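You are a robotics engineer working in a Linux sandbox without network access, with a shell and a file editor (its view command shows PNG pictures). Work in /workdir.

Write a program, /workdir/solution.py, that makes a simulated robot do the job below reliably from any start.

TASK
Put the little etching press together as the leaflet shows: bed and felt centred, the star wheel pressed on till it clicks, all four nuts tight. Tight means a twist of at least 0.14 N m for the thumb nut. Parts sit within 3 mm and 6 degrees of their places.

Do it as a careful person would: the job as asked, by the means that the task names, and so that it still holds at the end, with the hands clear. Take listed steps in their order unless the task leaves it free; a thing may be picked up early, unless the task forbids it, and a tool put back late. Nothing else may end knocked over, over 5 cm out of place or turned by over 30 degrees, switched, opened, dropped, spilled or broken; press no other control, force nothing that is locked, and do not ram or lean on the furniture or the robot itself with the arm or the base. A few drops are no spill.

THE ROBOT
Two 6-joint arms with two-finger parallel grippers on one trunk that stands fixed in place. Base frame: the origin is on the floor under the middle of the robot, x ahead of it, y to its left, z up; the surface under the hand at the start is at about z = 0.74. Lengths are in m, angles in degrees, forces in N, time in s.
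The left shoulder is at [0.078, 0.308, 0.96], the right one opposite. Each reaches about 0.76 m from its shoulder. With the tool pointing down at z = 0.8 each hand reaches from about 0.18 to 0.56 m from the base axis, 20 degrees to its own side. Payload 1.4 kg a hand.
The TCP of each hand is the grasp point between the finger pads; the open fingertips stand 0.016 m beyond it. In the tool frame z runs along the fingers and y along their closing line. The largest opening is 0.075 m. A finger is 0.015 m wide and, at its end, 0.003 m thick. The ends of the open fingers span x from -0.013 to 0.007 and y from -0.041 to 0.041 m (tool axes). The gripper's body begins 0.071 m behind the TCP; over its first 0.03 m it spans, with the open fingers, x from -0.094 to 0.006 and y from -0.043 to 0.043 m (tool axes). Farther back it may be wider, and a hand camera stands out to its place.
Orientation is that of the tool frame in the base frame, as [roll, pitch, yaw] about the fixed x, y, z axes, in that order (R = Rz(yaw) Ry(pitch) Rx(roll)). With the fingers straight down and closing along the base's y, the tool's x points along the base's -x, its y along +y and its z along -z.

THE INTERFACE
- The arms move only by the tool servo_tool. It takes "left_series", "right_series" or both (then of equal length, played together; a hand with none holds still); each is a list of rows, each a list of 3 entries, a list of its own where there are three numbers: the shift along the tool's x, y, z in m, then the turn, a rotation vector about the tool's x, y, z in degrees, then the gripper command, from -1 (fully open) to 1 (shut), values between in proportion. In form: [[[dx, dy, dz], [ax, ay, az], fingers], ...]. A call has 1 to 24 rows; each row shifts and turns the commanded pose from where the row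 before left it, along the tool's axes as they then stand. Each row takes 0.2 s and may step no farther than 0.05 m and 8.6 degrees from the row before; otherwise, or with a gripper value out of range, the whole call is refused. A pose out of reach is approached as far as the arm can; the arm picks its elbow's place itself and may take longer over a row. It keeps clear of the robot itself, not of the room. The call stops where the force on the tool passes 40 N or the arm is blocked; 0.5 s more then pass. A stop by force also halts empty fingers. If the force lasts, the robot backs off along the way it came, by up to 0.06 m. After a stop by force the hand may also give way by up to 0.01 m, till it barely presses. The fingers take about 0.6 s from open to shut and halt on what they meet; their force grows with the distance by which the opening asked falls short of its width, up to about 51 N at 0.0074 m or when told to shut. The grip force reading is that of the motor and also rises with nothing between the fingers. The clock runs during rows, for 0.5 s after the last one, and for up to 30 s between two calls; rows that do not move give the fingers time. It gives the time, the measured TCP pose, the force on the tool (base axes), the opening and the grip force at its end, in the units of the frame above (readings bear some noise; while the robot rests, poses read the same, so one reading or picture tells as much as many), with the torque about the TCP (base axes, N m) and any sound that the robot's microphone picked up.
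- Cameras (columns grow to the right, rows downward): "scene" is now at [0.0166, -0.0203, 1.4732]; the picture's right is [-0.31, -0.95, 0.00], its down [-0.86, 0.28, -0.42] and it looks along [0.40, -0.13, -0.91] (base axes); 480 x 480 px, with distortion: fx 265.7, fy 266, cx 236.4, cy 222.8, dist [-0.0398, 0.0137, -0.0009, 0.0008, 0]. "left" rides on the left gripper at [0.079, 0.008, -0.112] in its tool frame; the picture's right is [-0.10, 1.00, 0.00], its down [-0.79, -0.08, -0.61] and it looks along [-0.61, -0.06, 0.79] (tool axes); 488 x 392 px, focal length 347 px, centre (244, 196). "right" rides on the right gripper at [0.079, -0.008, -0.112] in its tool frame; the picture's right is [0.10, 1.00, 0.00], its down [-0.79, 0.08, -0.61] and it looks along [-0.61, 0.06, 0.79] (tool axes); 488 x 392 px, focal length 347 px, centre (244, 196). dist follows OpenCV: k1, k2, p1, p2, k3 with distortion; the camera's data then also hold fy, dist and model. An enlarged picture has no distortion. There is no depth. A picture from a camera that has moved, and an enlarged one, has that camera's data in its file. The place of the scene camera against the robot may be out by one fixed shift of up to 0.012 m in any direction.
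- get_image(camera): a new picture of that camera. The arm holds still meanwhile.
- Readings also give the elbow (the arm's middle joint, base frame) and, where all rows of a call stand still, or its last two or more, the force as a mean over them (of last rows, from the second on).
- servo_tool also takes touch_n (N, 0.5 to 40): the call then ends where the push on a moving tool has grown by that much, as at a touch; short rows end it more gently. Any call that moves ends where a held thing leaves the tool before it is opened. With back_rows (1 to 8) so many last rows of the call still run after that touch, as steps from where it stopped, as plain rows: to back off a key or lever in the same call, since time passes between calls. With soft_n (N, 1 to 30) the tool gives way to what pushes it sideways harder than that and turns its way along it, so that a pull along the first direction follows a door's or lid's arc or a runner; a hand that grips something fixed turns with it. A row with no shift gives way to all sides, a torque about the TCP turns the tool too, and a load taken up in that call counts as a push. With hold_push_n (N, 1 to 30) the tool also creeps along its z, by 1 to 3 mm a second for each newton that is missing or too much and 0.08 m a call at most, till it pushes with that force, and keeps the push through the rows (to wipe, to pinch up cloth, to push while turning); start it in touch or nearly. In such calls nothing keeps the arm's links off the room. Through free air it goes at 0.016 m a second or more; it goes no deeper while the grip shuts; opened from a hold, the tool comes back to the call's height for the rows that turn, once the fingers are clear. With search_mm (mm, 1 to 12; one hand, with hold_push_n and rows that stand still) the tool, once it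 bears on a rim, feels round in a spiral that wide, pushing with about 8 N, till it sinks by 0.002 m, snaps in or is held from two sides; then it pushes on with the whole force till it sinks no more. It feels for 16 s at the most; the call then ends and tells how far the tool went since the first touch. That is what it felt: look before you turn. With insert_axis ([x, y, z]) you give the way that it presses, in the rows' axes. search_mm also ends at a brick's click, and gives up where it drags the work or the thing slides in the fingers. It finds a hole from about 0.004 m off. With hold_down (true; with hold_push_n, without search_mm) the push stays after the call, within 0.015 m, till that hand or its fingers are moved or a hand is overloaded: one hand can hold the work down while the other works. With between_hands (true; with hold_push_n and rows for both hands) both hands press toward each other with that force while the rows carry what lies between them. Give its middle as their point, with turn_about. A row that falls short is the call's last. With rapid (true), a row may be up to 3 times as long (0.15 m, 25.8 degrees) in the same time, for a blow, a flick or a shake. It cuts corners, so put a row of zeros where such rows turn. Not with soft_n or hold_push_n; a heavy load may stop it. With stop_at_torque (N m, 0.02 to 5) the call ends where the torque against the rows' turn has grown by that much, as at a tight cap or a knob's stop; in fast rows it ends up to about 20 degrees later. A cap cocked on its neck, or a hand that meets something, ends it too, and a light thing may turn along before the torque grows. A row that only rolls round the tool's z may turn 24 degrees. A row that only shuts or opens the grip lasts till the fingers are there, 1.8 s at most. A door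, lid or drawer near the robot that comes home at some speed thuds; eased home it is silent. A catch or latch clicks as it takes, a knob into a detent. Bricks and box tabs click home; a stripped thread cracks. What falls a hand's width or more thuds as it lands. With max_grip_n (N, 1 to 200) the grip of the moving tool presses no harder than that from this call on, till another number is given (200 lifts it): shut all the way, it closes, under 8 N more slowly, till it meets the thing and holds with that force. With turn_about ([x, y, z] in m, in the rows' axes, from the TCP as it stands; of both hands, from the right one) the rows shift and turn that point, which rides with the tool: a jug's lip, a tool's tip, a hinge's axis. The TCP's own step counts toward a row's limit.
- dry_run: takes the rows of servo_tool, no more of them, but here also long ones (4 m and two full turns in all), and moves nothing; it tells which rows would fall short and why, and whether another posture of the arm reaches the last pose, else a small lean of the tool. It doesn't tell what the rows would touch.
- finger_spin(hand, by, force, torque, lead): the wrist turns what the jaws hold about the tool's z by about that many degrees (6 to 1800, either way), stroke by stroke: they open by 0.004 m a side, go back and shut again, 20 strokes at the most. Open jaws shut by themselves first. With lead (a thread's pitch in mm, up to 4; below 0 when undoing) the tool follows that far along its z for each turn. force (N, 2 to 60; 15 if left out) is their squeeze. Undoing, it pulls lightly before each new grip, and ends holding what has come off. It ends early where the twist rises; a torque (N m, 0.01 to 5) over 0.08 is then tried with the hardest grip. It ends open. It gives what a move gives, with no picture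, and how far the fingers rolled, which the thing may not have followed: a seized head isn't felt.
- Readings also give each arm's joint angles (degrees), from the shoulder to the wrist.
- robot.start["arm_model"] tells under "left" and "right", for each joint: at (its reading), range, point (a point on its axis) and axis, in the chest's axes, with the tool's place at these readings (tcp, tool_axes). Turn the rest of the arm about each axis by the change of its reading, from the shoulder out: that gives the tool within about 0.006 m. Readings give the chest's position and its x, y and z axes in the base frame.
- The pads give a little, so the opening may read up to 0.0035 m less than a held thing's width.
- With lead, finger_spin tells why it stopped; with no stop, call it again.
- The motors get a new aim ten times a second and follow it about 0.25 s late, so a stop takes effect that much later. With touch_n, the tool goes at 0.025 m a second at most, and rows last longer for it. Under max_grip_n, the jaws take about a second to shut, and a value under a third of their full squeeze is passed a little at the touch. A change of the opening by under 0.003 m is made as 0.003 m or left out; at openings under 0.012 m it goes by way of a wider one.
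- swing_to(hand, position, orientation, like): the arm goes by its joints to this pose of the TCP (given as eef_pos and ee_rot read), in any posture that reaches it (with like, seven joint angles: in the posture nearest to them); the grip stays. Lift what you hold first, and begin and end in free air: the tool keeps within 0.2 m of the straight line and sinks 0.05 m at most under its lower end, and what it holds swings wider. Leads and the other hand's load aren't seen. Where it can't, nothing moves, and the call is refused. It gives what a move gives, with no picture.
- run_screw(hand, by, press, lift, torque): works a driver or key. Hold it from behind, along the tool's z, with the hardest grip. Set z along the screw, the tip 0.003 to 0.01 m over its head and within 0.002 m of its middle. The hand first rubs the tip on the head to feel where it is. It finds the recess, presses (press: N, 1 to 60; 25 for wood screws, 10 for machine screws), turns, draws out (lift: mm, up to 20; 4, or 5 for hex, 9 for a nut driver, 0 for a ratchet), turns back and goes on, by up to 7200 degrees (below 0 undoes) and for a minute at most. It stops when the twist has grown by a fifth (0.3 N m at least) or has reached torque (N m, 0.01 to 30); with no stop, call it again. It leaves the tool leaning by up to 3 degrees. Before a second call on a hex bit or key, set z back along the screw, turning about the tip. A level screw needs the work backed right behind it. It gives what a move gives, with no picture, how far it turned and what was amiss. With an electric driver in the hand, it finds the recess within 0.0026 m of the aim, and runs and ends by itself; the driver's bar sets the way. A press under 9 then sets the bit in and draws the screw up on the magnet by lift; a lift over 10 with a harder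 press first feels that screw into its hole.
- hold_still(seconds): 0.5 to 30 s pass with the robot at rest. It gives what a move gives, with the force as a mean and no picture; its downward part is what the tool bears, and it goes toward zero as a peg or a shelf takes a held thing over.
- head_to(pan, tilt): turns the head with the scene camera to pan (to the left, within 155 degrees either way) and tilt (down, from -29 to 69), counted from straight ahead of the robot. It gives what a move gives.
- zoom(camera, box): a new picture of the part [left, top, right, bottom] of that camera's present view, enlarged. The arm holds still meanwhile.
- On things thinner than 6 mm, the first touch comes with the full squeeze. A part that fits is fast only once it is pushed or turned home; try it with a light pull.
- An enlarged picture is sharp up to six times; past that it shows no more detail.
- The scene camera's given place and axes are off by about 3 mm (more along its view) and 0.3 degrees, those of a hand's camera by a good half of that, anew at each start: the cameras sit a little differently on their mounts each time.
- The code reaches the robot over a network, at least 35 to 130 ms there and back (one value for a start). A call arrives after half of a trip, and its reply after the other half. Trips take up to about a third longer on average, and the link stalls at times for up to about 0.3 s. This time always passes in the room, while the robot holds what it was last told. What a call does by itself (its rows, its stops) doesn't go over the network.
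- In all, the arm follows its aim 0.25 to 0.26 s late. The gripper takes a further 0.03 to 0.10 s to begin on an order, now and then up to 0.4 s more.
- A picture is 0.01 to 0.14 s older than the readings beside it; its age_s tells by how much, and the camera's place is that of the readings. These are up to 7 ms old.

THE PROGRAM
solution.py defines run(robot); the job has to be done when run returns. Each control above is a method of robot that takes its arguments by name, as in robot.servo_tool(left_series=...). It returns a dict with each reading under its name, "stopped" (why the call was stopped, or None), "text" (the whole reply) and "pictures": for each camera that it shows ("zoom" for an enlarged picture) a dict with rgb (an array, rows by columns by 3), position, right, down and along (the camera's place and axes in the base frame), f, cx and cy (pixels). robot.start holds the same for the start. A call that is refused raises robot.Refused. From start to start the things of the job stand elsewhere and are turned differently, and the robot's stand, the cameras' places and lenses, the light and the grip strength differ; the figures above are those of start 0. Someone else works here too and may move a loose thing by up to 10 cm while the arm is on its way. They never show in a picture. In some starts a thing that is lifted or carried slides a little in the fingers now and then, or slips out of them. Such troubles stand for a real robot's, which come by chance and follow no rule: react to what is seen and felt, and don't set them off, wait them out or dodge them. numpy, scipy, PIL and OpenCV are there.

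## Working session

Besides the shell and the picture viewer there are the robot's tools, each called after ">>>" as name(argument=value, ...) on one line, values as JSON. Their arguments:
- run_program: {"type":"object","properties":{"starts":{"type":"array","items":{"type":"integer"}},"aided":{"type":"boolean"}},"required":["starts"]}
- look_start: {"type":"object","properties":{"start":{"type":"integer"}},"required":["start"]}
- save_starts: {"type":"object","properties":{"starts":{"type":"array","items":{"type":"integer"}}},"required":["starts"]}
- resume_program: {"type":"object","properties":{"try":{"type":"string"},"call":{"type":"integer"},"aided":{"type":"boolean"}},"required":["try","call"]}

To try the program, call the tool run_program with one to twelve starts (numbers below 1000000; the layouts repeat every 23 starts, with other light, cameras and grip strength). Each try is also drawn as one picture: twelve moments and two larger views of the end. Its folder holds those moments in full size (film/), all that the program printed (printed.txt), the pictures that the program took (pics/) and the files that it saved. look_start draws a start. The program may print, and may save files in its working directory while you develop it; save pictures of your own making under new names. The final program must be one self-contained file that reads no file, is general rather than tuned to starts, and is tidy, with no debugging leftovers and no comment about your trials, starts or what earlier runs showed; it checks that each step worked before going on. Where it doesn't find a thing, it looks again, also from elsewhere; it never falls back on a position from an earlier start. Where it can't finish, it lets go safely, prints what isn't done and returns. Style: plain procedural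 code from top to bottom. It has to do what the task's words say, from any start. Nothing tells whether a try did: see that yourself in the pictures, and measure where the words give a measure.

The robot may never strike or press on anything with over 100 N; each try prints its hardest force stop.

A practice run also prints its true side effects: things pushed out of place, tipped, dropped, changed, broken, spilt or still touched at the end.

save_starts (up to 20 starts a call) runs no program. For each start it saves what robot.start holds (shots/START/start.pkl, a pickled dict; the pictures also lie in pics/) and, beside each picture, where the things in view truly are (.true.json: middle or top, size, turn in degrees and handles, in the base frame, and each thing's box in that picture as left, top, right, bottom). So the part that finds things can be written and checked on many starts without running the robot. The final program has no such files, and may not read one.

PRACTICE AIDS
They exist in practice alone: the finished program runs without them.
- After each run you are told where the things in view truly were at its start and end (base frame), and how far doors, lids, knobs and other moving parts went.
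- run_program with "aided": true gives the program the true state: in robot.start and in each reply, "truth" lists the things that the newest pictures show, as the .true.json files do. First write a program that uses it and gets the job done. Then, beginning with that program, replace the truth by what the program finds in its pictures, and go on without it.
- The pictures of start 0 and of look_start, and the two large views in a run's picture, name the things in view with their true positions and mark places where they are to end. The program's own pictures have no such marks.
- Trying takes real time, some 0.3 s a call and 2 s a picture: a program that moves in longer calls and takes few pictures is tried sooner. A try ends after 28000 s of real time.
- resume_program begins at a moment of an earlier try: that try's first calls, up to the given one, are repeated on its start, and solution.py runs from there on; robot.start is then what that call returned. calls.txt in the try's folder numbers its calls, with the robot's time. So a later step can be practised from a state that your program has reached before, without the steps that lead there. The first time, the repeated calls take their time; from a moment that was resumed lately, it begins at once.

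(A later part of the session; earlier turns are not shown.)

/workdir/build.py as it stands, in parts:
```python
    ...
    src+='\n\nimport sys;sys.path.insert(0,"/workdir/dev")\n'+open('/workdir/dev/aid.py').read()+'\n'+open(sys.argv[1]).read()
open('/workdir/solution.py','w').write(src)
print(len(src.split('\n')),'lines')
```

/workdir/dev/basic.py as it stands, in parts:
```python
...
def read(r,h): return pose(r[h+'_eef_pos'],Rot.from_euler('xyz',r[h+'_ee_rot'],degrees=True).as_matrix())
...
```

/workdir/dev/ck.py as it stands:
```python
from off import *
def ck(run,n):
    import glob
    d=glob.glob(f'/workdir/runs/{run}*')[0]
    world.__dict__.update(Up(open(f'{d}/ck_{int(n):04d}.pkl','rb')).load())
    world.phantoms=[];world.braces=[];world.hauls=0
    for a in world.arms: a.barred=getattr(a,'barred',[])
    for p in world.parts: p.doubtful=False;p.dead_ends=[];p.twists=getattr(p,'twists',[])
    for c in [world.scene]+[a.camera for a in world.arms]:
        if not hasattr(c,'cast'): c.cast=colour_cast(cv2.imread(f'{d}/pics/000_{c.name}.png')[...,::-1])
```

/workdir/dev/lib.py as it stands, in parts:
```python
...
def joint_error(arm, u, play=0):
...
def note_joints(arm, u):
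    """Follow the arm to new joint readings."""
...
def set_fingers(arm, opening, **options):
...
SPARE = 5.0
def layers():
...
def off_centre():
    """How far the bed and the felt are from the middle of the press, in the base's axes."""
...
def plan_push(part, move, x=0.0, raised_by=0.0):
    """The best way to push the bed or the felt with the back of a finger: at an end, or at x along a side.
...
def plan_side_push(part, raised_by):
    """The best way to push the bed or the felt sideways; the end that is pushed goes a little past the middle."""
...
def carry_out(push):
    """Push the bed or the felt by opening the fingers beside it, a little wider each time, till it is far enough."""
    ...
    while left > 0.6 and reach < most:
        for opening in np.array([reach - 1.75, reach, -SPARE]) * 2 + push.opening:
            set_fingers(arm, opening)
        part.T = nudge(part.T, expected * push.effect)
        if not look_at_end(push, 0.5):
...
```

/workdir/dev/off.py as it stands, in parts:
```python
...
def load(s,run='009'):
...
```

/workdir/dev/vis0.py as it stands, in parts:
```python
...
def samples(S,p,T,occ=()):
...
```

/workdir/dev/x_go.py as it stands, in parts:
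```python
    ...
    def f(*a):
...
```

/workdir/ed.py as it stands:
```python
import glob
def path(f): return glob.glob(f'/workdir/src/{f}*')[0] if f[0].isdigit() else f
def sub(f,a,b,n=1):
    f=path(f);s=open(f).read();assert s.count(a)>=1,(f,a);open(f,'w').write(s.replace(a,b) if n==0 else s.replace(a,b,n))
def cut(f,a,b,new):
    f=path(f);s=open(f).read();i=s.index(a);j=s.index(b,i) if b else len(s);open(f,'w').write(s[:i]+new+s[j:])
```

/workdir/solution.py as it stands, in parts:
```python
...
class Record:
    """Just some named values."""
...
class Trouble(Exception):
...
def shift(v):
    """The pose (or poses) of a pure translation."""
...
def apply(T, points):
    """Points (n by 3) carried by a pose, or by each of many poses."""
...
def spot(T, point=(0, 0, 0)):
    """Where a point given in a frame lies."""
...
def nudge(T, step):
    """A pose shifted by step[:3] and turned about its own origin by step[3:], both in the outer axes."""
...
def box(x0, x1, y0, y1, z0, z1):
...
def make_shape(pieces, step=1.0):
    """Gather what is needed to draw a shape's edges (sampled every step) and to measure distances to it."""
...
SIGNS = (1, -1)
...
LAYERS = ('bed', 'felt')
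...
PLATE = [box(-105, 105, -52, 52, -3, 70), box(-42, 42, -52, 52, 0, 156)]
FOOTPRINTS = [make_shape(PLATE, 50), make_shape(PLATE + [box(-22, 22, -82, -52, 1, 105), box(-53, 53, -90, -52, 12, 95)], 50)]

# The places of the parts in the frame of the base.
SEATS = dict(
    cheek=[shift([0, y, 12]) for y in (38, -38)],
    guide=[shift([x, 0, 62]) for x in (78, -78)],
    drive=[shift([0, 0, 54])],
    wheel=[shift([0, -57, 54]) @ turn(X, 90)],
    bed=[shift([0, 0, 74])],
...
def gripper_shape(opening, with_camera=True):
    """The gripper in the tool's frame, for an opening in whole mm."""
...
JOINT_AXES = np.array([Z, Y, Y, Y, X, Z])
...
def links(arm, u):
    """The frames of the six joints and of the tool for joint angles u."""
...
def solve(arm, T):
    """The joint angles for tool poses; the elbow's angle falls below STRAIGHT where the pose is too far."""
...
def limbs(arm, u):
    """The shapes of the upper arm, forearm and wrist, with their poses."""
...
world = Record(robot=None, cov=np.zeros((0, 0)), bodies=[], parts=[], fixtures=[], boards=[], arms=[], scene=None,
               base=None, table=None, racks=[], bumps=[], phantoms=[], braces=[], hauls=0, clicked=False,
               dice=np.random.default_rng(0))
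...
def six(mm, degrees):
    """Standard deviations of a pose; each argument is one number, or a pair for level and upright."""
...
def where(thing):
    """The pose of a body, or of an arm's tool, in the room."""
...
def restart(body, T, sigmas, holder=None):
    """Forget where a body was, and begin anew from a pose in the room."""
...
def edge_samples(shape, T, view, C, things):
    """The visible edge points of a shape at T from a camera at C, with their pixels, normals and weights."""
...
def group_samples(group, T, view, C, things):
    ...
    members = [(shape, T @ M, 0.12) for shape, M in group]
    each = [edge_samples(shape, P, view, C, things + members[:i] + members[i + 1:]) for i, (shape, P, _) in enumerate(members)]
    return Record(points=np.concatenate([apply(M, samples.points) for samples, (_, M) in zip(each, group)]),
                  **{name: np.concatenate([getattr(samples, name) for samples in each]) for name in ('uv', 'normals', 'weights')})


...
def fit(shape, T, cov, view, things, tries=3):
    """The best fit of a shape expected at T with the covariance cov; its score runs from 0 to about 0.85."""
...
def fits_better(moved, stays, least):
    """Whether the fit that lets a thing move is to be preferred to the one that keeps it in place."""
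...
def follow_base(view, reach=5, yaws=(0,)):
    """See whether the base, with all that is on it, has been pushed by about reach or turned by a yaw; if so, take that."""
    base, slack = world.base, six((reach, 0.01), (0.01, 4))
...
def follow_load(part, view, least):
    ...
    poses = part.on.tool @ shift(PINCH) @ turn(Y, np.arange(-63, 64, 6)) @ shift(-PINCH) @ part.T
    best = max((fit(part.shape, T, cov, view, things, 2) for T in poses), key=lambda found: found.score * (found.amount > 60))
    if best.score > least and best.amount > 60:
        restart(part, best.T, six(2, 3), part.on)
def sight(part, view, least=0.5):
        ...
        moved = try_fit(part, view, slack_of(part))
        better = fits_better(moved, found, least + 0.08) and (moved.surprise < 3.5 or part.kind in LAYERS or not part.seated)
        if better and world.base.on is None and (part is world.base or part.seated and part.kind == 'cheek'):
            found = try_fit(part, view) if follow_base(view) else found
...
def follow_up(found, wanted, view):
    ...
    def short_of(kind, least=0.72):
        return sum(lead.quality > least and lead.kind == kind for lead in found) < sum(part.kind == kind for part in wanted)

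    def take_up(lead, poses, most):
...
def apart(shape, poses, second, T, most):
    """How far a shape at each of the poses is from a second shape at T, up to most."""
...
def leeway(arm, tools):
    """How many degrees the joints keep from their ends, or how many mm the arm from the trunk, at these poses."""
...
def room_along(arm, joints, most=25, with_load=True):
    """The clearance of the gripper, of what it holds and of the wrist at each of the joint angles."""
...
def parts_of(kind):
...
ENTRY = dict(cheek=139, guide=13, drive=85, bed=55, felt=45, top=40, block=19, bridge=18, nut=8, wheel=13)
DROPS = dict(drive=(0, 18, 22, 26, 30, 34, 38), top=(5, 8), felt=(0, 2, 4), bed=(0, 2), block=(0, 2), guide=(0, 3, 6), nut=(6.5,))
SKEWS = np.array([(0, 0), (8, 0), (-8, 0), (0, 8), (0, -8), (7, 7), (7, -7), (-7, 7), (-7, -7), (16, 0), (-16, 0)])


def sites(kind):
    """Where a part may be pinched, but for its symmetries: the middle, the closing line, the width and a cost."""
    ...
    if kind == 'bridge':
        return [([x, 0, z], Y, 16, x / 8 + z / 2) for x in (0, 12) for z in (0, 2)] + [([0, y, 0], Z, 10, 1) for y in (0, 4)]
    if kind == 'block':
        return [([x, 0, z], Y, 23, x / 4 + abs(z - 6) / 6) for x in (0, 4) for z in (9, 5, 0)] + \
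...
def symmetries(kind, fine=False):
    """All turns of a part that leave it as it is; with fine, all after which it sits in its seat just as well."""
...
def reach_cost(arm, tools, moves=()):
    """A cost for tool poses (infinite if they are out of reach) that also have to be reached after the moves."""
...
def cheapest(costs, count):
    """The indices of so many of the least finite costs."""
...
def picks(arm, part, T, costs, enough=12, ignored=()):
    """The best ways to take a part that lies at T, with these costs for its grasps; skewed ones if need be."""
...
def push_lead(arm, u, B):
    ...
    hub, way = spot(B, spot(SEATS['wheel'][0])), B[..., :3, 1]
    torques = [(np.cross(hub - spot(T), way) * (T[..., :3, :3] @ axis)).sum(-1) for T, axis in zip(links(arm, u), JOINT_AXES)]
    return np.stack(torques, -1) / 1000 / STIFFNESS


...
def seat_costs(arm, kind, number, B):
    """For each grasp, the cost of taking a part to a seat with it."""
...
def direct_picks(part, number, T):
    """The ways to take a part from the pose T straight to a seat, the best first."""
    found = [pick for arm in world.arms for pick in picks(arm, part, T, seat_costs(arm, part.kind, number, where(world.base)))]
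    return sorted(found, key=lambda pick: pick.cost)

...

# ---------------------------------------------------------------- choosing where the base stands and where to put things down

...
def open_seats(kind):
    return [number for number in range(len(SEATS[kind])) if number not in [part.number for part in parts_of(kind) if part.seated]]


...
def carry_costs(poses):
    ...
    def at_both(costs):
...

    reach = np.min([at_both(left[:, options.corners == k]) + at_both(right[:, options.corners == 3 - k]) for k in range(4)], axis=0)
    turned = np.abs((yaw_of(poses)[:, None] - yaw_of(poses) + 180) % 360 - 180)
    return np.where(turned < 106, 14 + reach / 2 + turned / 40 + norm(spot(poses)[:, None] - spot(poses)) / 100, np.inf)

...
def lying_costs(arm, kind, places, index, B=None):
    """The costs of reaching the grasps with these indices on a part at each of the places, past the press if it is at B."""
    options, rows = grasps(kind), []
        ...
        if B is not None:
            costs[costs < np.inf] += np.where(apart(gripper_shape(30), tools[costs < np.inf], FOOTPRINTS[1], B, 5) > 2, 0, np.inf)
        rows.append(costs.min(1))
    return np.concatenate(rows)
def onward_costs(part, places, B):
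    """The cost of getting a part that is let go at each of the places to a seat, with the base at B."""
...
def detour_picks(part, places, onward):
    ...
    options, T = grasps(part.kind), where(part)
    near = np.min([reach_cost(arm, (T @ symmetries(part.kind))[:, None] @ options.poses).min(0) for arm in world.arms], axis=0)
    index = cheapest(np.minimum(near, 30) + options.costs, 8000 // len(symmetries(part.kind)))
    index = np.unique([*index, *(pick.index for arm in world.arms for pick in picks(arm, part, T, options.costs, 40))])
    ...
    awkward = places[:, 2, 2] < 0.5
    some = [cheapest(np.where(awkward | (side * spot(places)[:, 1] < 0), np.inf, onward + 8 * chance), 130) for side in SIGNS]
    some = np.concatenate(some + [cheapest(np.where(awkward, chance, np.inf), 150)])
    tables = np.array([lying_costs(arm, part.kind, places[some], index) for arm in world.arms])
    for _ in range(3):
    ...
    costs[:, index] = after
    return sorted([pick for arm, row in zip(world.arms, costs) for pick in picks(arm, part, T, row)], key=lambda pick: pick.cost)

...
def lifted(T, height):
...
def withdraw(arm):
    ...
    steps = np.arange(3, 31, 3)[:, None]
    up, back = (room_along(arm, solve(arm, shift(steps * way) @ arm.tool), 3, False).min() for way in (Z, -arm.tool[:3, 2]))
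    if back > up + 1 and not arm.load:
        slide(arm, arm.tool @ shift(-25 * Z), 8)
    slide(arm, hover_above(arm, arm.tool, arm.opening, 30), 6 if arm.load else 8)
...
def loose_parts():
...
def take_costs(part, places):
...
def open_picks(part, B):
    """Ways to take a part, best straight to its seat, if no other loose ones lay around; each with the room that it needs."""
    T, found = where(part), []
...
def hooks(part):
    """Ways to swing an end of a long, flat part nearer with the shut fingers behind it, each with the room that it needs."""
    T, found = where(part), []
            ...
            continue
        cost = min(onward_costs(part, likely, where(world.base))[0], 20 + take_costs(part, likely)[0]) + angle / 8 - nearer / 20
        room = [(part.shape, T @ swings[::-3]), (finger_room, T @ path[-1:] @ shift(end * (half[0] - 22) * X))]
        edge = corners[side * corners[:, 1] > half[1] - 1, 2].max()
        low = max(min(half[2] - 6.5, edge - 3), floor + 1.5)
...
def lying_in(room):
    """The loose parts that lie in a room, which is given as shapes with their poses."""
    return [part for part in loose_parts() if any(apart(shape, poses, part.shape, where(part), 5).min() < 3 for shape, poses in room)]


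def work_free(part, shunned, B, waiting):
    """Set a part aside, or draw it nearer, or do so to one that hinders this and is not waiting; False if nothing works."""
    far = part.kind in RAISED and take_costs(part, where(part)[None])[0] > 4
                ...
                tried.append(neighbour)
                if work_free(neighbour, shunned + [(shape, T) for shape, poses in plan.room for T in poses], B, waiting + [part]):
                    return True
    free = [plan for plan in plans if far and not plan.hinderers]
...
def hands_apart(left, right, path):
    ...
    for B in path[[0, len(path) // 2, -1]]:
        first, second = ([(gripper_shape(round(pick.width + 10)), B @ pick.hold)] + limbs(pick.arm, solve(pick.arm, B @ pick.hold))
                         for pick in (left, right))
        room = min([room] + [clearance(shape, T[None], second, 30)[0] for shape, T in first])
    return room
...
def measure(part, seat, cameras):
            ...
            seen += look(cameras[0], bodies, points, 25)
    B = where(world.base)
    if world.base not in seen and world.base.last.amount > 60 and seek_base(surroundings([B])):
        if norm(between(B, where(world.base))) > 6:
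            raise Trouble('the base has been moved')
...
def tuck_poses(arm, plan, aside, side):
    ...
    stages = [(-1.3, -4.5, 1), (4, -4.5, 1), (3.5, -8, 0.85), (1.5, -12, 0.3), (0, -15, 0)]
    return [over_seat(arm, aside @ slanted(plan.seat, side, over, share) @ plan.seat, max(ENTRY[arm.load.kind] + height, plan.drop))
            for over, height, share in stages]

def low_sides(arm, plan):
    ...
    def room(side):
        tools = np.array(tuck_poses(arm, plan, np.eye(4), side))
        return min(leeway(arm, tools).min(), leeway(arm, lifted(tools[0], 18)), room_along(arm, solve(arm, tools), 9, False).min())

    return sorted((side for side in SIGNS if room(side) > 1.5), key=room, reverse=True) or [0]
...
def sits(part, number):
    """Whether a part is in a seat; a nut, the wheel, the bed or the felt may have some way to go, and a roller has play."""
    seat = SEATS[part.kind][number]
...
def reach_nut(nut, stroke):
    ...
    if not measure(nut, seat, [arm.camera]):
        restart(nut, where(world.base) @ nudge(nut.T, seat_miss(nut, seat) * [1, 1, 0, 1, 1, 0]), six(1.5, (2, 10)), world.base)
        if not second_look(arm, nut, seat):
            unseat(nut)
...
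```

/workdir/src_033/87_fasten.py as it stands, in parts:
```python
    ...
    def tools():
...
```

```bash
cd /workdir; python3 - <<'EOF'
from ed import *
sub('20',"""FOOTPRINTS = [make_shape(PLATE, 50), make_shape(PLATE + [box(-22, 22, -82, -52, 1, 105), box(-53, 53, -90, -52, 12, 95)], 50)]""",
"""FOOTPRINTS = [make_shape(PLATE, 50),
              make_shape(PLATE + [box(-22, 22, -82, -52, 1, 105), box(-53, 53, -90, -52, 12, 95)], 50)]""")
sub('50',"""    each = [edge_samples(shape, P, view, C, things + members[:i] + members[i + 1:]) for i, (shape, P, _) in enumerate(members)]
    return Record(points=np.concatenate([apply(M, samples.points) for samples, (_, M) in zip(each, group)]),
                  **{name: np.concatenate([getattr(samples, name) for samples in each]) for name in ('uv', 'normals', 'weights')})""",
"""    each = [edge_samples(shape, P, view, C, things + members[:i] + members[i + 1:])
            for i, (shape, P, _) in enumerate(members)]
    joined = {name: np.concatenate([getattr(samples, name) for samples in each]) for name in ('uv', 'normals', 'weights')}
    return Record(points=np.concatenate([apply(M, samples.points) for samples, (_, M) in zip(each, group)]), **joined)""")
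sub('50','''"""See whether the base, with all that is on it, has been pushed by about reach or turned by a yaw; if so, take that."""''',
'''"""See whether the base, with all on it, has been pushed by about reach or turned by a yaw; if so, take that."""''')
sub('50',"""    best = max((fit(part.shape, T, cov, view, things, 2) for T in poses), key=lambda found: found.score * (found.amount > 60))
""","""    fits = [fit(part.shape, T, cov, view, things, 2) for T in poses]
    best = max(fits, key=lambda found: found.score * (found.amount > 60))
""")
sub('50',"""        better = fits_better(moved, found, least + 0.08) and (moved.surprise < 3.5 or part.kind in LAYERS or not part.seated)
""","""        likely = moved.surprise < 3.5 or part.kind in LAYERS or not part.seated
        better = fits_better(moved, found, least + 0.08) and likely
""")
sub('55',"""        return sum(lead.quality > least and lead.kind == kind for lead in found) < sum(part.kind == kind for part in wanted)
""","""        good = sum(lead.quality > least and lead.kind == kind for lead in found)
        return good < sum(part.kind == kind for part in wanted)
""")
sub('70',"""DROPS = dict(drive=(0, 18, 22, 26, 30, 34, 38), top=(5, 8), felt=(0, 2, 4), bed=(0, 2), block=(0, 2), guide=(0, 3, 6), nut=(6.5,))
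SKEWS""","""DROPS = dict(drive=(0, 18, 22, 26, 30, 34, 38), top=(5, 8), felt=(0, 2, 4), bed=(0, 2), block=(0, 2), guide=(0, 3, 6),
             nut=(6.5,))

# The turns about the tool's x and z by which a grasp may be askew.
SKEWS""")
sub('70',"""        return [([x, 0, z], Y, 16, x / 8 + z / 2) for x in (0, 12) for z in (0, 2)] + [([0, y, 0], Z, 10, 1) for y in (0, 4)]
""","""        return [([x, 0, z], Y, 16, x / 8 + z / 2) for x in (0, 12) for z in (0, 2)] + \\
            [([0, y, 0], Z, 10, 1) for y in (0, 4)]
""")
sub('70',"""    torques = [(np.cross(hub - spot(T), way) * (T[..., :3, :3] @ axis)).sum(-1) for T, axis in zip(links(arm, u), JOINT_AXES)]
""","""    torques = [(np.cross(hub - spot(T), way) * (T[..., :3, :3] @ axis)).sum(-1)
               for T, axis in zip(links(arm, u), JOINT_AXES)]
""")
sub('70',"""    found = [pick for arm in world.arms for pick in picks(arm, part, T, seat_costs(arm, part.kind, number, where(world.base)))]
""","""    B = where(world.base)
    found = [pick for arm in world.arms for pick in picks(arm, part, T, seat_costs(arm, part.kind, number, B))]
""")
sub('72',"choosing where the base stands and where to put things down","places for the base and for loose parts")
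sub('72',"""    return [number for number in range(len(SEATS[kind])) if number not in [part.number for part in parts_of(kind) if part.seated]]
""","""    taken = [part.number for part in parts_of(kind) if part.seated]
    return [number for number in range(len(SEATS[kind])) if number not in taken]
""")
sub('72',"""    reach = np.min([at_both(left[:, options.corners == k]) + at_both(right[:, options.corners == 3 - k]) for k in range(4)], axis=0)
""","""    reach = np.min([at_both(left[:, options.corners == k]) + at_both(right[:, options.corners == 3 - k])
                    for k in range(4)], axis=0)
""")
sub('72','''"""The costs of reaching the grasps with these indices on a part at each of the places, past the press if it is at B."""''',
'''"""The costs of reaching the grasps with these indices on a part at each of the places, past the press at B."""''')
sub('72',"""            costs[costs < np.inf] += np.where(apart(gripper_shape(30), tools[costs < np.inf], FOOTPRINTS[1], B, 5) > 2, 0, np.inf)
""","""            room = apart(gripper_shape(30), tools[costs < np.inf], FOOTPRINTS[1], B, 5)
            costs[costs < np.inf] += np.where(room > 2, 0, np.inf)
""")
sub('72',"""    near = np.min([reach_cost(arm, (T @ symmetries(part.kind))[:, None] @ options.poses).min(0) for arm in world.arms], axis=0)
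""","""    tools = (T @ symmetries(part.kind))[:, None] @ options.poses
    near = np.min([reach_cost(arm, tools).min(0) for arm in world.arms], axis=0)
""")
sub('72',"""    some = [cheapest(np.where(awkward | (side * spot(places)[:, 1] < 0), np.inf, onward + 8 * chance), 130) for side in SIGNS]
""","""    some = [cheapest(np.where(awkward | (side * spot(places)[:, 1] < 0), np.inf, onward + 8 * chance), 130)
            for side in SIGNS]
""")
sub('72',"""    return sorted([pick for arm, row in zip(world.arms, costs) for pick in picks(arm, part, T, row)], key=lambda pick: pick.cost)""",
"""    found = [pick for arm, row in zip(world.arms, costs) for pick in picks(arm, part, T, row)]
    return sorted(found, key=lambda pick: pick.cost)""")
sub('75',"""    up, back = (room_along(arm, solve(arm, shift(steps * way) @ arm.tool), 3, False).min() for way in (Z, -arm.tool[:3, 2]))
""","""    up, back = (room_along(arm, solve(arm, shift(steps * way) @ arm.tool), 3, False).min()
                for way in (Z, -arm.tool[:3, 2]))
""")
sub('75','''"""Ways to take a part, best straight to its seat, if no other loose ones lay around; each with the room that it needs."""''',
'''"""Ways to take a part, best straight to its seat, if no other loose ones lay around; each with the room it needs."""''')
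sub('75','''"""Ways to swing an end of a long, flat part nearer with the shut fingers behind it, each with the room that it needs."""''',
'''"""Ways to swing an end of a long, flat part nearer with the shut fingers behind it, each with the room it needs."""''')
sub('75',"""        cost = min(onward_costs(part, likely, where(world.base))[0], 20 + take_costs(part, likely)[0]) + angle / 8 - nearer / 20
""","""        cost = min(onward_costs(part, likely, where(world.base))[0], 20 + take_costs(part, likely)[0])
        cost += angle / 8 - nearer / 20
""")
sub('75',"""    return [part for part in loose_parts() if any(apart(shape, poses, part.shape, where(part), 5).min() < 3 for shape, poses in room)]
""","""    return [part for part in loose_parts()
            if any(apart(shape, poses, part.shape, where(part), 5).min() < 3 for shape, poses in room)]
""")
sub('75','''"""Set a part aside, or draw it nearer, or do so to one that hinders this and is not waiting; False if nothing works."""''',
'''"""Set a part aside or draw it nearer, or first one that hinders this and is not waiting; False if nothing works."""''')
sub('75',"""                if work_free(neighbour, shunned + [(shape, T) for shape, poses in plan.room for T in poses], B, waiting + [part]):
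""","""                needed = [(shape, T) for shape, poses in plan.room for T in poses]
                if work_free(neighbour, shunned + needed, B, waiting + [part]):
""")
sub('80',"""        first, second = ([(gripper_shape(round(pick.width + 10)), B @ pick.hold)] + limbs(pick.arm, solve(pick.arm, B @ pick.hold))
                         for pick in (left, right))
""","""        first, second = ([(gripper_shape(round(pick.width + 10)), B @ pick.hold)]
                         + limbs(pick.arm, solve(pick.arm, B @ pick.hold)) for pick in (left, right))
""")
sub('85',"""    return [over_seat(arm, aside @ slanted(plan.seat, side, over, share) @ plan.seat, max(ENTRY[arm.load.kind] + height, plan.drop))
""","""    entry = ENTRY[arm.load.kind]
    return [over_seat(arm, aside @ slanted(plan.seat, side, over, share) @ plan.seat, max(entry + height, plan.drop))
""")
sub('85',"""        return min(leeway(arm, tools).min(), leeway(arm, lifted(tools[0], 18)), room_along(arm, solve(arm, tools), 9, False).min())
""","""        clear = room_along(arm, solve(arm, tools), 9, False).min()
        return min(leeway(arm, tools).min(), leeway(arm, lifted(tools[0], 18)), clear)
""")
sub('85','''"""Whether a part is in a seat; a nut, the wheel, the bed or the felt may have some way to go, and a roller has play."""''',
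'''"""Whether a part is in a seat; a nut, the wheel, the bed or the felt may have some way to go, a roller has play."""''')
sub('87',"""        restart(nut, where(world.base) @ nudge(nut.T, seat_miss(nut, seat) * [1, 1, 0, 1, 1, 0]), six(1.5, (2, 10)), world.base)
""","""        on_rod = nudge(nut.T, seat_miss(nut, seat) * [1, 1, 0, 1, 1, 0])
        restart(nut, where(world.base) @ on_rod, six(1.5, (2, 10)), world.base)
""")
s=open('build.py').read()
s=s.replace("open('/workdir/solution.py'","else:\n    src=re.sub(r'(?m)^ +log\\(.*\\n','',src)\nopen('/workdir/solution.py'")
open('build.py','w').write(s)
EOF
cat build.py; python3 build.py; python3 lint.py | grep -v "unused local\|shadow"; python3 -c "import ast;ast.parse(open('solution.py').read())"; cat src/10* | sed -n 30,214p
```

```text
import sys,glob,re
src=''.join(open(f).read() for f in sorted(glob.glob('/workdir/src/*.py')))
open('/workdir/dev/lib.py','w').write(src)
if len(sys.argv)>1:
    src+='\n\nimport sys;sys.path.insert(0,"/workdir/dev")\n'+open('/workdir/dev/aid.py').read()+'\n'+open(sys.argv[1]).read()
else:
    src=re.sub(r'(?m)^ +log\(.*\n','',src)
open('/workdir/solution.py','w').write(src)
print(len(src.split('\n')),'lines')
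3548 lines
undefined log in press
undefined log in start_thread
undefined log in turn_nut
undefined log in watch_bed
undefined log in carry_out
unused {'run'}
long [(3151, 204), (3290, 160), (3439, 146), (3447, 126)]


# ---------------------------------------------------------------- poses

def norm(v):
    return np.linalg.norm(v, axis=-1)


def unit(v):
    v = np.asarray(v, float)
    return v / np.maximum(norm(v), 1e-12)[..., None]


def shift(v):
    """The pose (or poses) of a pure translation."""
    v = np.asarray(v, float)
    T = np.zeros(v.shape[:-1] + (4, 4)) + np.eye(4)
    T[..., :3, 3] = v
    return T


def turn(axis, angle=1.0):
    """The pose (or poses) of a pure rotation by the rotation vector axis * angle."""
    v = np.asarray(angle, float)[..., None] * np.asarray(axis, float)
    T = shift(np.zeros(v.shape))
    T[..., :3, :3] = Rotation.from_rotvec(v.reshape(-1, 3), degrees=True).as_matrix().reshape(v.shape + (3,))
    return T


def frame(origin, x, y, z):
    T = shift(origin + 0 * x + 0 * y + 0 * z)
    T[..., :3, 0], T[..., :3, 1], T[..., :3, 2] = x, y, z
    return T


def inverse(T):
    back = np.zeros(T.shape) + np.eye(4)
    back[..., :3, :3] = np.swapaxes(T[..., :3, :3], -1, -2)
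    back[..., :3, 3:] = -back[..., :3, :3] @ T[..., :3, 3:]
    return back


def apply(T, points):
    """Points (n by 3) carried by a pose, or by each of many poses."""
    return points @ np.swapaxes(T[..., :3, :3], -1, -2) + T[..., None, :3, 3]


def spot(T, point=(0, 0, 0)):
    """Where a point given in a frame lies."""
    return T[..., :3, :3] @ np.asarray(point, float) + T[..., :3, 3]


def nudge(T, step):
    """A pose shifted by step[:3] and turned about its own origin by step[3:], both in the outer axes."""
    moved = turn(step[..., 3:]) @ T
    moved[..., :3, 3] = T[..., :3, 3] + step[..., :3]
    return moved


def between(A, B):
    """The step that nudges pose A to pose B."""
    rotation = Rotation.from_matrix(B[..., :3, :3] @ np.swapaxes(A[..., :3, :3], -1, -2))
    return np.concatenate([B[..., :3, 3] - A[..., :3, 3], rotation.as_rotvec(degrees=True)], axis=-1)


def angle_between(a, b):
    return np.arccos(np.clip((unit(a) * unit(b)).sum(-1), -1, 1)) / RAD


def swing(a, b):
    """The shortest rotation vector that takes direction a to direction b."""
    return unit(np.cross(a + [1e-5, 2e-5, 3e-5], b)) * angle_between(a, b)[..., None]


def across(d):
    """Two unit vectors at right angles to d."""
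    a = unit(np.cross(d, Z if abs(d[2]) < 0.9 else X))
    return a, np.cross(d, a)


# ---------------------------------------------------------------- shapes

def prism(outline, low, high, axis=2):
    order = ([2, 0, 1], [0, 2, 1], [0, 1, 2])[axis]
    A, B = (np.array([[a, b, c] for a, b in outline], float)[:, order] for c in (low, high))
    return loft(A, B)


def loft(A, B):
    """The convex piece between two polygons with matching corners."""
    A, B = np.asarray(A, float), np.asarray(B, float)
    lines = [(P[i - 1], P[i]) for P in (A, B) for i in range(len(P))] + list(zip(A, B))
    return dict(lines=lines, ribs=lines, corners=np.r_[A, B])


def box(x0, x1, y0, y1, z0, z1):
    return prism([(x0, y0), (x1, y0), (x1, y1), (x0, y1)], z0, z1)


def circle(centre, axis, radius, count):
    """Points round a circle, and its tangents there."""
    a, b = across(axis)
    t = np.arange(count)[:, None] * 2 * np.pi / count
    return centre + radius * (a * np.cos(t) + b * np.sin(t)), b * np.cos(t) - a * np.sin(t)


def rod(a, b, radius):
    a, b = np.array(a, float), np.array(b, float)
    axis, count = unit(b - a), 6 if radius < 5 else 12
    A, B = (circle(end, axis, radius, count)[0] for end in (a, b))
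    return dict(rods=[(a, b, radius)], rings=[(a, axis, radius), (b, axis, radius)], corners=np.r_[A, B],
                ribs=list(zip(A, B))[::2 if radius < 8 else 1])


def ring(centre, axis, radius):
    """The rim of a hole."""
    return dict(rings=[(np.array(centre, float), axis, radius)])


def ball(centre, radius):
    centre = np.array(centre, float)
    return dict(balls=[(centre, radius)], corners=np.concatenate([circle(centre, d, radius, 8)[0] for d in (X, Y, Z)]))


def along(a, b, step):
    count = max(1, round(norm(b - a) / step))
    return a + (b - a) * ((np.arange(count) + 0.5) / count)[:, None]


def make_shape(pieces, step=1.0):
    """Gather what is needed to draw a shape's edges (sampled every step) and to measure distances to it."""
    def gather(key):
        return [item for piece in pieces for item in piece.get(key, [])]

    edges = [(along(a, b, step), unit(b - a)) for a, b in gather('lines')]
    edges += [circle(c, d, r, max(10, round(2 * np.pi * r / step))) for c, d, r in gather('rings')]
    hulls = [ConvexHull(piece['corners']).equations for piece in pieces if 'corners' in piece]
    hulls = [planes[np.unique(planes.round(4) + 0, axis=0, return_index=True)[1]] for planes in hulls]
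    corners = np.unique(np.array(gather('corners')).round(3), axis=0)
    probes = np.concatenate([corners] + [along(a, b, 5) for a, b in gather('ribs')])
    return Record(points=np.concatenate([p for p, _ in edges]), step=step,
                  tangents=np.concatenate([d + 0 * p for p, d in edges]), rods=gather('rods'), balls=gather('balls'),
                  hulls=hulls, planes=np.concatenate(hulls), starts=np.cumsum([0] + [len(h) for h in hulls[:-1]]),
                  solids=[piece['corners'] for piece in pieces if 'corners' in piece], corners=corners,
                  probes=probes, low=corners.min(0), high=corners.max(0), radius=norm(corners).max())


def outline(shape, eye):
    """Points and tangents of all edges of a shape, with the contours of its round pieces as seen from eye."""
    points, tangents = [shape.points], [shape.tangents]
    for a, b, radius in shape.rods:
        axis = unit(b - a)
        to_eye = eye - a - axis * ((eye - a) @ axis)
        k, out = min(radius / max(norm(to_eye), 1e-6), 0.99), unit(to_eye)
        for side in (1, -1):
            offset = radius * (out * k + side * np.cross(axis, out) * np.sqrt(1 - k * k))
            points.append(along(a, b, shape.step) + offset)
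            tangents.append(axis + 0 * points[-1])
    for centre, radius in shape.balls:
        p, t = circle(centre, unit(eye - centre), radius, round(2 * np.pi * radius / shape.step))
        points.append(p)
        tangents.append(t)
    return np.concatenate(points), np.concatenate(tangents)


def hidden(shape, points, eye, slack=0.12):
    """Whether the shape, shrunk by slack, lies between eye and each point."""
    planes = shape.planes
    at_eye = planes[:, :3] @ eye + planes[:, 3] + slack
    fall = at_eye - (points @ planes[:, :3].T + planes[:, 3] + slack)
    cut = at_eye / np.where(np.abs(fall) < 1e-9, 1e-9, fall)
    entering = fall > -1e-9
    enter = np.maximum.reduceat(np.where(entering, cut, 0), shape.starts, axis=1)
    leave = np.minimum.reduceat(np.where(entering, 1, cut), shape.starts, axis=1)
    return (np.maximum(enter, 0) < np.minimum(leave, 1)).any(1)


def gap(shape, points, most=30.0):
    """The distance of points from a shape (below 0 inside it), up to most."""
    result = np.full(points.shape[:-1], most)
    near = ((points > shape.low - most) & (points < shape.high + most)).all(-1)
    if near.any():
        close = points[near].T
        result[near] = np.min([(h[:, :3] @ close + h[:, 3:]).max(0) for h in shape.hulls], axis=0).clip(max=most)
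    return result
```

```bash
cd /workdir; cat src/20* src/30*; sed -n 1,160p src/40*
```

```text
# ---------------------------------------------------------------- the parts

TABLE = 740.0
BOARD = 9.0
SLEEPER = 8.0
FEET = 4.0
ROD_TOP = 151.0
SIGNS = (1, -1)
ROLLERS = ('guide', 'top', 'drive')
LAYERS = ('bed', 'felt')
RODS = [(28 * sx, 38 * sy) for sx in SIGNS for sy in SIGNS]


def base_pieces():
    """Origin under the middle of the plate, which stands on feet; the red mark is on the side of -y."""
    pieces = [box(-104.5, 104.5, -50.2, 50.2, 0, 12), box(-30, 30, -52, -50.2, 2.5, 10.5)]
    pieces += [dict(corners=box(-98, 98, -46, 46, -FEET, 0)['corners'])]
    pieces += [rod([x, y, 12], [x, y, ROD_TOP - 0.5], 2.73) for x, y in RODS]
    for x, y in itertools.product((78, -78), (35, -35)):
        pieces.append(box(x - 8.5, x + 8.5, y - 4.9, y + 4.9, 12, 58.5))
        for s in SIGNS:
            prong = [(x + s * 3.5, 58.5), (x + s * 8.5, 58.5), (x + s * 8.5, 68), (x + s * 5.5, 68), (x + s * 3.5, 65)]
            pieces.append(prism(prong, y - 4.9, y + 4.9, axis=1))
    return pieces


def cheek_pieces():
    pieces = [box(-6.5, 6.5, -8, 8, 0, 35)]
    for s in SIGNS:
        column = [(s * 6.5, 0), (s * 39, 0), (s * 39, 112), (s * 8.5, 112), (s * 6.5, 109)]
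        pieces += [prism(column, -8, 8, axis=1), ring([s * 28, 0, 112], Z, 3.4), ring([s * 28, 0, 0], Z, 3.4)]
    return pieces


def roller_pieces(*lengths):
    return [rod([0, a, 0], [0, b, 0], radius) for a, b, radius in lengths]


def wheel_pieces():
    """Origin at the mouth of the hub's hole."""
    pieces = [rod([0, 0, 0], [0, 0, 32], 11)]
    for d in (X, Y, -X, -Y):
        pieces += [rod(10.7 * d + 16 * Z, 41 * d + 16 * Z, 3), ball(46 * d + 16 * Z, 6)]
    return pieces


def block_pieces():
    return [box(-6, 6, -8, 8, -14, 14), box(-10, 10, 8.7, 11.5, -4, 14), box(-10, 10, -11.5, -8.7, -4, 14)]


def bridge_pieces():
    return [box(-39, 39, -8, 8, -5, 5)] + [ring([x, 0, z], Z, 3.4) for x in (28, -28) for z in (5, -5)]


def nut_pieces():
    """A twelve-sided head over a round collar."""
    corners = [(12 * np.cos(a), 12 * np.sin(a)) for a in np.arange(12) * 30 * RAD]
    head = prism(corners, -3, 7)
    head.update(lines=head['lines'][:24], rods=[(-3 * Z, 7 * Z, 11.85)])
    return [head, rod(-7 * Z, -3 * Z, 7), ring([0, 0, 7], Z, 3.1), ring([0, 0, -7], Z, 3.1)]


SHAPES = dict(
    base=make_shape(base_pieces(), 2),
    cheek=make_shape(cheek_pieces(), 1.5),
    guide=make_shape(roller_pieces((-29, 29, 7), (-41, -29, 3), (29, 41, 3))),
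    drive=make_shape(roller_pieces((-29, 29, 15), (-58, -29, 6), (29, 47, 6), (-70, -58, 4))),
    wheel=make_shape(wheel_pieces()),
    bed=make_shape([box(-100, 100, -28, 28, -5, 5)], 1.5),
    felt=make_shape([box(-70, 70, -27, 27, -2.5, 2.5)], 1.5),
    top=make_shape(roller_pieces((-29, 29, 15), (-47, -29, 6), (29, 47, 6))),
    block=make_shape(block_pieces(), 0.7),
    bridge=make_shape(bridge_pieces()),
    nut=make_shape(nut_pieces(), 0.7))

SWEPT_WHEEL = make_shape([rod([0, 0, 0], [0, 0, 32], 11), rod([0, 0, 10], [0, 0, 22], 53)], 20)
PLATE = [box(-105, 105, -52, 52, -3, 70), box(-42, 42, -52, 52, 0, 156)]
FOOTPRINTS = [make_shape(PLATE, 50),
              make_shape(PLATE + [box(-22, 22, -82, -52, 1, 105), box(-53, 53, -90, -52, 12, 95)], 50)]

# The places of the parts in the frame of the base.
SEATS = dict(
    cheek=[shift([0, y, 12]) for y in (38, -38)],
    guide=[shift([x, 0, 62]) for x in (78, -78)],
    drive=[shift([0, 0, 54])],
    wheel=[shift([0, -57, 54]) @ turn(X, 90)],
    bed=[shift([0, 0, 74])],
    felt=[shift([0, 0, 81.5])],
    top=[shift([0, 0, 99])],
    block=[shift([0, y, 119]) for y in (38, -38)],
    bridge=[shift([0, y, 138]) for y in (38, -38)],
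    nut=[shift([x, y, 150]) for x, y in RODS])

# Height of a finger along the tool's z, its extent in x there and its thickness.
FINGER = [(16, -5, 7, 3), (6, -14, 7.4, 5.5), (-12, -27, 8, 10.5), (-30, -42, 9, 17), (-44, -60, 9.5, 22),
          (-55, -94, 10, 30), (-68, -94, 10, 30)]
# The corners of the gripper that come nearest to the ground as it leans.
BULGES = [(-94, 48, -55), (19, 50, -68), (107, 26, -115)]
WIDEST = 75.0
PINCH = np.array([-2, 0, 8.])


@functools.cache
def gripper_shape(opening, with_camera=True):
    """The gripper in the tool's frame, for an opening in whole mm."""
    pieces = [box(-94, 19, -50, 50, -88, -68), box(-88, -68, -15, 15, -109, -88),
              rod([-44, 0, -88], [-44, 0, -200], 31)]
    if with_camera:
        pieces += [box(-13, 80, -14, 14, -128, -108), box(72, 107, -26, 26, -141, -115)]
    for s in SIGNS:
        inner = s * opening / 2
        slices = [[(x0, inner, z), (x1, inner, z), (x1, inner + s * t, z), (x0, inner + s * t, z)]
                  for z, x0, x1, t in FINGER]
        pieces += [loft(a, b) for a, b in zip(slices, slices[1:])]
    return make_shape(pieces, 20)


# ---------------------------------------------------------------- the arms' geometry

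SHOULDER = np.array([60, 300, 960.])
UPPER_ARM, FOREARM, WRIST, HAND = 264, np.array([-60, 0, 245.]), 74, np.array([44, 0, 166.2])
STRAIGHT = np.arctan2(-FOREARM[0], FOREARM[2]) / RAD
LOWEST = np.array([-100, -88, STRAIGHT, -88, -88, -118])
HIGHEST = np.array([100, 118, 170, 88, 88, 118])
JOINT_AXES = np.array([Z, Y, Y, Y, X, Z])

# The torque (N m) of each joint's motor for each degree by which the joint trails its aim.
STIFFNESS = np.array([4.5, 5, 5, 0.18, 0.18, 0.18])


def links(arm, u):
    """The frames of the six joints and of the tool for joint angles u."""
    offsets = [SHOULDER * [1, arm.side, 1], 20 * X, UPPER_ARM * Z, FOREARM, WRIST * Z, 0 * Z]
    T, frames = np.eye(4), []
    for j, offset in enumerate(offsets):
        T = T @ shift(offset) @ turn(JOINT_AXES[j], u[..., j])
        frames.append(T)
    return frames + [T @ shift(HAND)]


def forward(arm, u):
    return links(arm, u)[-1]


def solve(arm, T):
    """The joint angles for tool poses; the elbow's angle falls below STRAIGHT where the pose is too far."""
    w = spot(T, -HAND) - SHOULDER * [1, arm.side, 1]
    heading = np.arctan2(w[..., 1], w[..., 0]) / RAD
    M = turn(Z, -heading) @ T
    pitch = np.arctan2(M[..., 0, 2], M[..., 2, 2])
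    out = np.hypot(w[..., 0], w[..., 1]) - 20 - WRIST * np.sin(pitch)
    up = w[..., 2] - WRIST * np.cos(pitch)
    forearm = norm(FOREARM)
    cosine = (out ** 2 + up ** 2 - UPPER_ARM ** 2 - forearm ** 2) / (2 * UPPER_ARM * forearm)
    bend = np.arccos(np.clip(cosine, -1, 1))
    shoulder = (np.arctan2(out, up) - np.arctan2(forearm * np.sin(bend), UPPER_ARM + forearm * np.cos(bend))) / RAD
    elbow = STRAIGHT + bend / RAD - 100 * np.maximum(cosine - 1, 0)
    return np.stack([heading, shoulder, elbow, (pitch / RAD - shoulder - elbow + 180) % 360 - 180,
                     np.arcsin(np.clip(-M[..., 1, 2], -1, 1)) / RAD, np.arctan2(M[..., 1, 0], M[..., 1, 1]) / RAD], -1)


def gravity_load(arm, u):
    """Roughly the torque (N m) that the arm's own weight puts on each joint."""
    frames = links(arm, u)
    at = [spot(T) for T in frames]
    weights = [(1, 12, (at[1] + at[2]) / 2), (2, 9, (at[2] + at[3]) / 2), (3, 4.5, spot(frames[3], [-40, 0, 52])),
               (4, 4, at[4]), (5, 6.5, spot(frames[6], [-44, 0, -90]))]
    torques = [sum((np.cross(centre - at[j], -weight * Z) * (frames[j][..., :3, :3] @ JOINT_AXES[j])).sum(-1)
                   for link, weight, centre in weights if link >= j) for j in range(6)]
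    return np.stack(torques, -1) / 1000


LIMBS = [(1, make_shape([rod([0, 0, -60], [0, 0, UPPER_ARM + 30], 48)], 50)),
         (2, make_shape([rod([-50, 0, -20], FOREARM + 30 * Z, 48)], 50)),
         (3, make_shape([rod([-25, 0, -30], [-25, 0, WRIST + 25], 52)], 50))]


def limbs(arm, u):
    """The shapes of the upper arm, forearm and wrist, with their poses."""
    frames = links(arm, u)
    return [(shape, frames[j]) for j, shape in LIMBS]


# ---------------------------------------------------------------- what is known, and how well

world = Record(robot=None, cov=np.zeros((0, 0)), bodies=[], parts=[], fixtures=[], boards=[], arms=[], scene=None,
               base=None, table=None, racks=[], bumps=[], phantoms=[], braces=[], hauls=0, clicked=False,
               dice=np.random.default_rng(0))

USUAL_LOAD = np.array([0, 9, 5, 0.4, 0, 0])
PLAY = np.array([0.17, 0.06, 0.04, 0.05, 0.1, 0.08])
WANDER = np.array([0.05, 0.07, 0.07, 0.1, 0.1, 0.1])


def claim(sigmas):
    """Add unknowns with these standard deviations to the filter and return their indices."""
    count = len(world.cov)
    world.cov = np.pad(world.cov, (0, len(sigmas)))
    world.cov[count:, count:] = np.diag(np.square(sigmas))
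    return slice(count, count + len(sigmas))


def six(mm, degrees):
    """Standard deviations of a pose; each argument is one number, or a pair for level and upright."""
    return np.concatenate([np.broadcast_to(v, 2)[[0, 0, 1]] for v in (mm, degrees)]).astype(float)


def add_body(T, sigmas, on=None, **more):
    """A rigid body with pose T in the frame of what it is on: an arm, another body or (None) the room."""
    body = Record(T=T, on=on, slot=claim(sigmas), **more)
    world.bodies.append(body)
    return body


def is_arm(thing):
    return hasattr(thing, 'side')


def error_terms(arm, u, play):
    """A joint is off by a constant, by its sag, by its play and by a wandering rest: the four factors."""
    return np.stack([1 + 0 * u, gravity_load(arm, u) - USUAL_LOAD, play + 0 * u, 1 + 0 * u], axis=-2)


def joint_error(arm, u, play=0):
    return (error_terms(arm, u, play) * arm.error).sum(-2)


def true_joints(arm):
    return arm.read + joint_error(arm, arm.read, arm.play)


def where(thing):
    """The pose of a body, or of an arm's tool, in the room."""
    if thing is None:
        return np.eye(4)
    return thing.tool if is_arm(thing) else where(thing.on) @ thing.T


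def both(R):
    return np.kron(np.eye(2), R[:3, :3])


def lever(offset):
    """How a point at an offset shifts and turns with a nudge."""
    L = np.eye(6)
    L[:3, 3:] = np.cross(np.eye(3), offset).T * RAD
    return L


def sway(thing, point):
    """How a point riding on a thing shifts and turns with each unknown of the filter."""
    J = np.zeros((6, len(world.cov)))
    if thing is None:
        return J
    if is_arm(thing):
        frames = links(thing, true_joints(thing))
        axes = [T[:3, :3] @ axis for T, axis in zip(frames, JOINT_AXES)]
        screws = np.array([np.r_[np.cross(a, point - spot(T)) * RAD, a] for T, a in zip(frames, axes)]).T
        J[:, thing.slot] = np.hstack([screws * term for term in error_terms(thing, thing.read, thing.play)])
        return J
    J[:, thing.slot] = lever(point - spot(where(thing))) @ both(where(thing.on))
    return J + sway(thing.on, point)


def absorb(H, information, pull):
    """Kalman update with a measurement of H @ unknowns, given by its information matrix and vector."""
    cross = world.cov @ H.T
    gain = cross @ np.linalg.inv(np.eye(len(H)) + information @ H @ cross)
    change = gain @ pull
    world.cov = world.cov - gain @ information @ cross.T
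    world.cov = (world.cov + world.cov.T) / 2
    for body in world.bodies:
        body.T = nudge(body.T, change[body.slot])
    for arm in world.arms:
        arm.error += change[arm.slot].reshape(4, 6)
        arm.tool = forward(arm, true_joints(arm))


def spread(body, sigmas):
    """The covariance of a body's pose if it shifts, and turns about its middle or the fingers, by sigmas."""
    pivot = PINCH if is_arm(body.on) else spot(body.T, (body.shape.low + body.shape.high) / 2)
    L = lever(spot(body.T) - pivot) * sigmas
    return L @ L.T


def assume(body, T, sigmas):
    """Take it as measured that a body has the pose T on what it is on."""
    information = np.linalg.inv(spread(body, sigmas))
    absorb(np.eye(len(world.cov))[body.slot], information, information @ between(body.T, T))


def loosen(body, sigmas):
    """Allow for the body having moved."""
    world.cov[body.slot, body.slot] += spread(body, sigmas)


def unsettle(arm):
    """Allow for the joints having given way, unread, to a new load."""
    rest = slice(arm.slot.stop - 6, arm.slot.stop)
    world.cov[rest, rest] += np.diag(WANDER ** 2)


def distrust(arm, share):
    """Allow for the joints' constant errors being other than they were found to be elsewhere."""
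    constant = slice(arm.slot.start, arm.slot.start + 6)
    world.cov[constant, constant] += np.diag((share * WANDER) ** 2)


def attach(body, holder):
    """From now on the body rides on holder."""
    T = where(body)
    F = both(where(holder)).T @ (sway(body, spot(T)) - sway(holder, spot(T)))
    rows = F @ world.cov
    rows[:, body.slot] = rows @ F.T
    world.cov[body.slot, :], world.cov[:, body.slot] = rows, rows.T
    body.T, body.on = inverse(where(holder)) @ T, holder


def restart(body, T, sigmas, holder=None):
    """Forget where a body was, and begin anew from a pose in the room."""
    world.cov[body.slot, :] = world.cov[:, body.slot] = 0
    body.T, body.on = inverse(where(holder)) @ T, holder
    loosen(body, sigmas)


def note_joints(arm, u):
    """Follow the arm to new joint readings."""
    change = u - arm.read
    play = np.clip(arm.play + change / PLAY, -1, 1)
    keep = np.exp(-np.abs(change).max() / 25)
    rest = slice(arm.slot.stop - 6, arm.slot.stop)
    world.cov[rest, :] *= keep
    world.cov[:, rest] *= keep
    world.cov[rest, rest] += np.diag((1 - keep ** 2) * WANDER ** 2 + (0.15 * PLAY * (play - arm.play)) ** 2)
    arm.error[3] *= keep
    arm.read, arm.play = u, play
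    arm.tool = forward(arm, true_joints(arm))


def tool_reading(reply, arm):
    T = shift(np.array(reply[arm.name + '_eef_pos']) * 1000)
```

```bash
cd /workdir; python3 - <<'EOF'
from ed import *
sub('88',"""        for opening in np.array([reach - 1.75, reach, -SPARE]) * 2 + push.opening:
            set_fingers(arm, opening)
""","""        for out in (reach - 1.75, reach, -SPARE):
            set_fingers(arm, push.opening + 2 * max(out, -SPARE))
""")
EOF
python3 build.py dev/x_go.py; ls dev/until.txt dev/resume.txt; rm -rf src_048; cp -r src src_048; cd dev; cat > t56.py <<'EOF'
from rb import *
import lib
lib.log=lambda *a:print(*a)
d=glob.glob('/workdir/runs/047_start57*')[0]
cks=sorted(int(f[-8:-4]) for f in glob.glob(d+'/ck_*.pkl'))
ck('047_start57',cks[-1])
class R:
    def __getattr__(s,n): raise Exception('robot '+n)
# dry logic test of carry_out with the motions stubbed
for n in ('use','travel','stay','withdraw','watch_bed'): setattr(lib,n,lambda *a,**k:None)
lib.set_fingers=lambda arm,o,**k:print('  fingers',round(o,1))
lib.come_down=lambda arm,g:True
def arrive(arm,goal,r): note_joints(arm,solve(arm,goal)-joint_error(arm,solve(arm,goal),arm.play))
lib.arrive=arrive
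lib.look=lambda cam,parts,*a:parts
print(off_centre())
lib.carry_out(plan_push(layers()[0],4*X))
lib.carry_out(plan_side_push(layers()[1],0))
EOF
python3 t56.py; df -h /workdir | tail -1
```

```text
3709 lines
[[ 1.37 -0.59  0.  ]
 [ 1.15 -1.8   0.  ]]
  fingers 14.0
push bed [-100.    0.    0.] [4. 0. 0.] left 4.0 reach 1.5 [ 0. -0. -0. -0. -0.  0.]
  fingers 23.5
  fingers 27.0
  fingers 14.0
push reach 1.5 left 2.5 [ 1.5  0.4 -0.  -0.  -0.   0. ] [1.41 2.02 1.55]
  fingers 27.5
  fingers 31.0
  fingers 14.0
push reach 3.5 left 1.5 [ 2.4  0.6 -0.  -0.  -0.   0. ] [1.41 2.02 1.55]
  fingers 30.5
  fingers 34.0
  fingers 14.0
push reach 5.0 left 0.8 [ 3.2  0.8 -0.  -0.  -0.   0. ] [1.41 2.02 1.55]
  fingers 32.0
  fingers 35.5
  fingers 14.0
push reach 5.8 left 0.4 [ 3.5  0.9 -0.  -0.  -0.   0. ] [1.41 2.02 1.55]
  fingers 36.0
push felt [-54. -27.  -0.] [0.  2.9 0. ] left 2.9 reach 0.4 [ 0. -0. -0. -0. -0. -0.]
  fingers 43.2
  fingers 46.7
  fingers 36.0
push reach 0.4 left 2.5 [-0.3  0.3 -0.  -0.  -0.  -0.2] [1.41 2.02 1.55]
  fingers 47.2
  fingers 50.7
  fingers 36.0
push reach 2.4 left 1.5 [-1.   1.1  0.  -0.  -0.  -0.7] [1.41 2.02 1.55]
  fingers 50.2
  fingers 53.7
  fingers 36.0
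push reach 3.9 left 0.8 [-1.6  1.7  0.  -0.  -0.  -1.1] [1.41 2.02 1.55]
  fingers 51.8
  fingers 55.3
  fingers 36.0
push reach 4.6 left 0.4 [-1.8  2.   0.  -0.  -0.  -1.3] [1.41 2.02 1.55]
/dev/vda        252G  9.1G   73G  12% /ls: cannot access 'dev/until.txt': No such file or directory
ls: cannot access 'dev/resume.txt': No such file or directory
```

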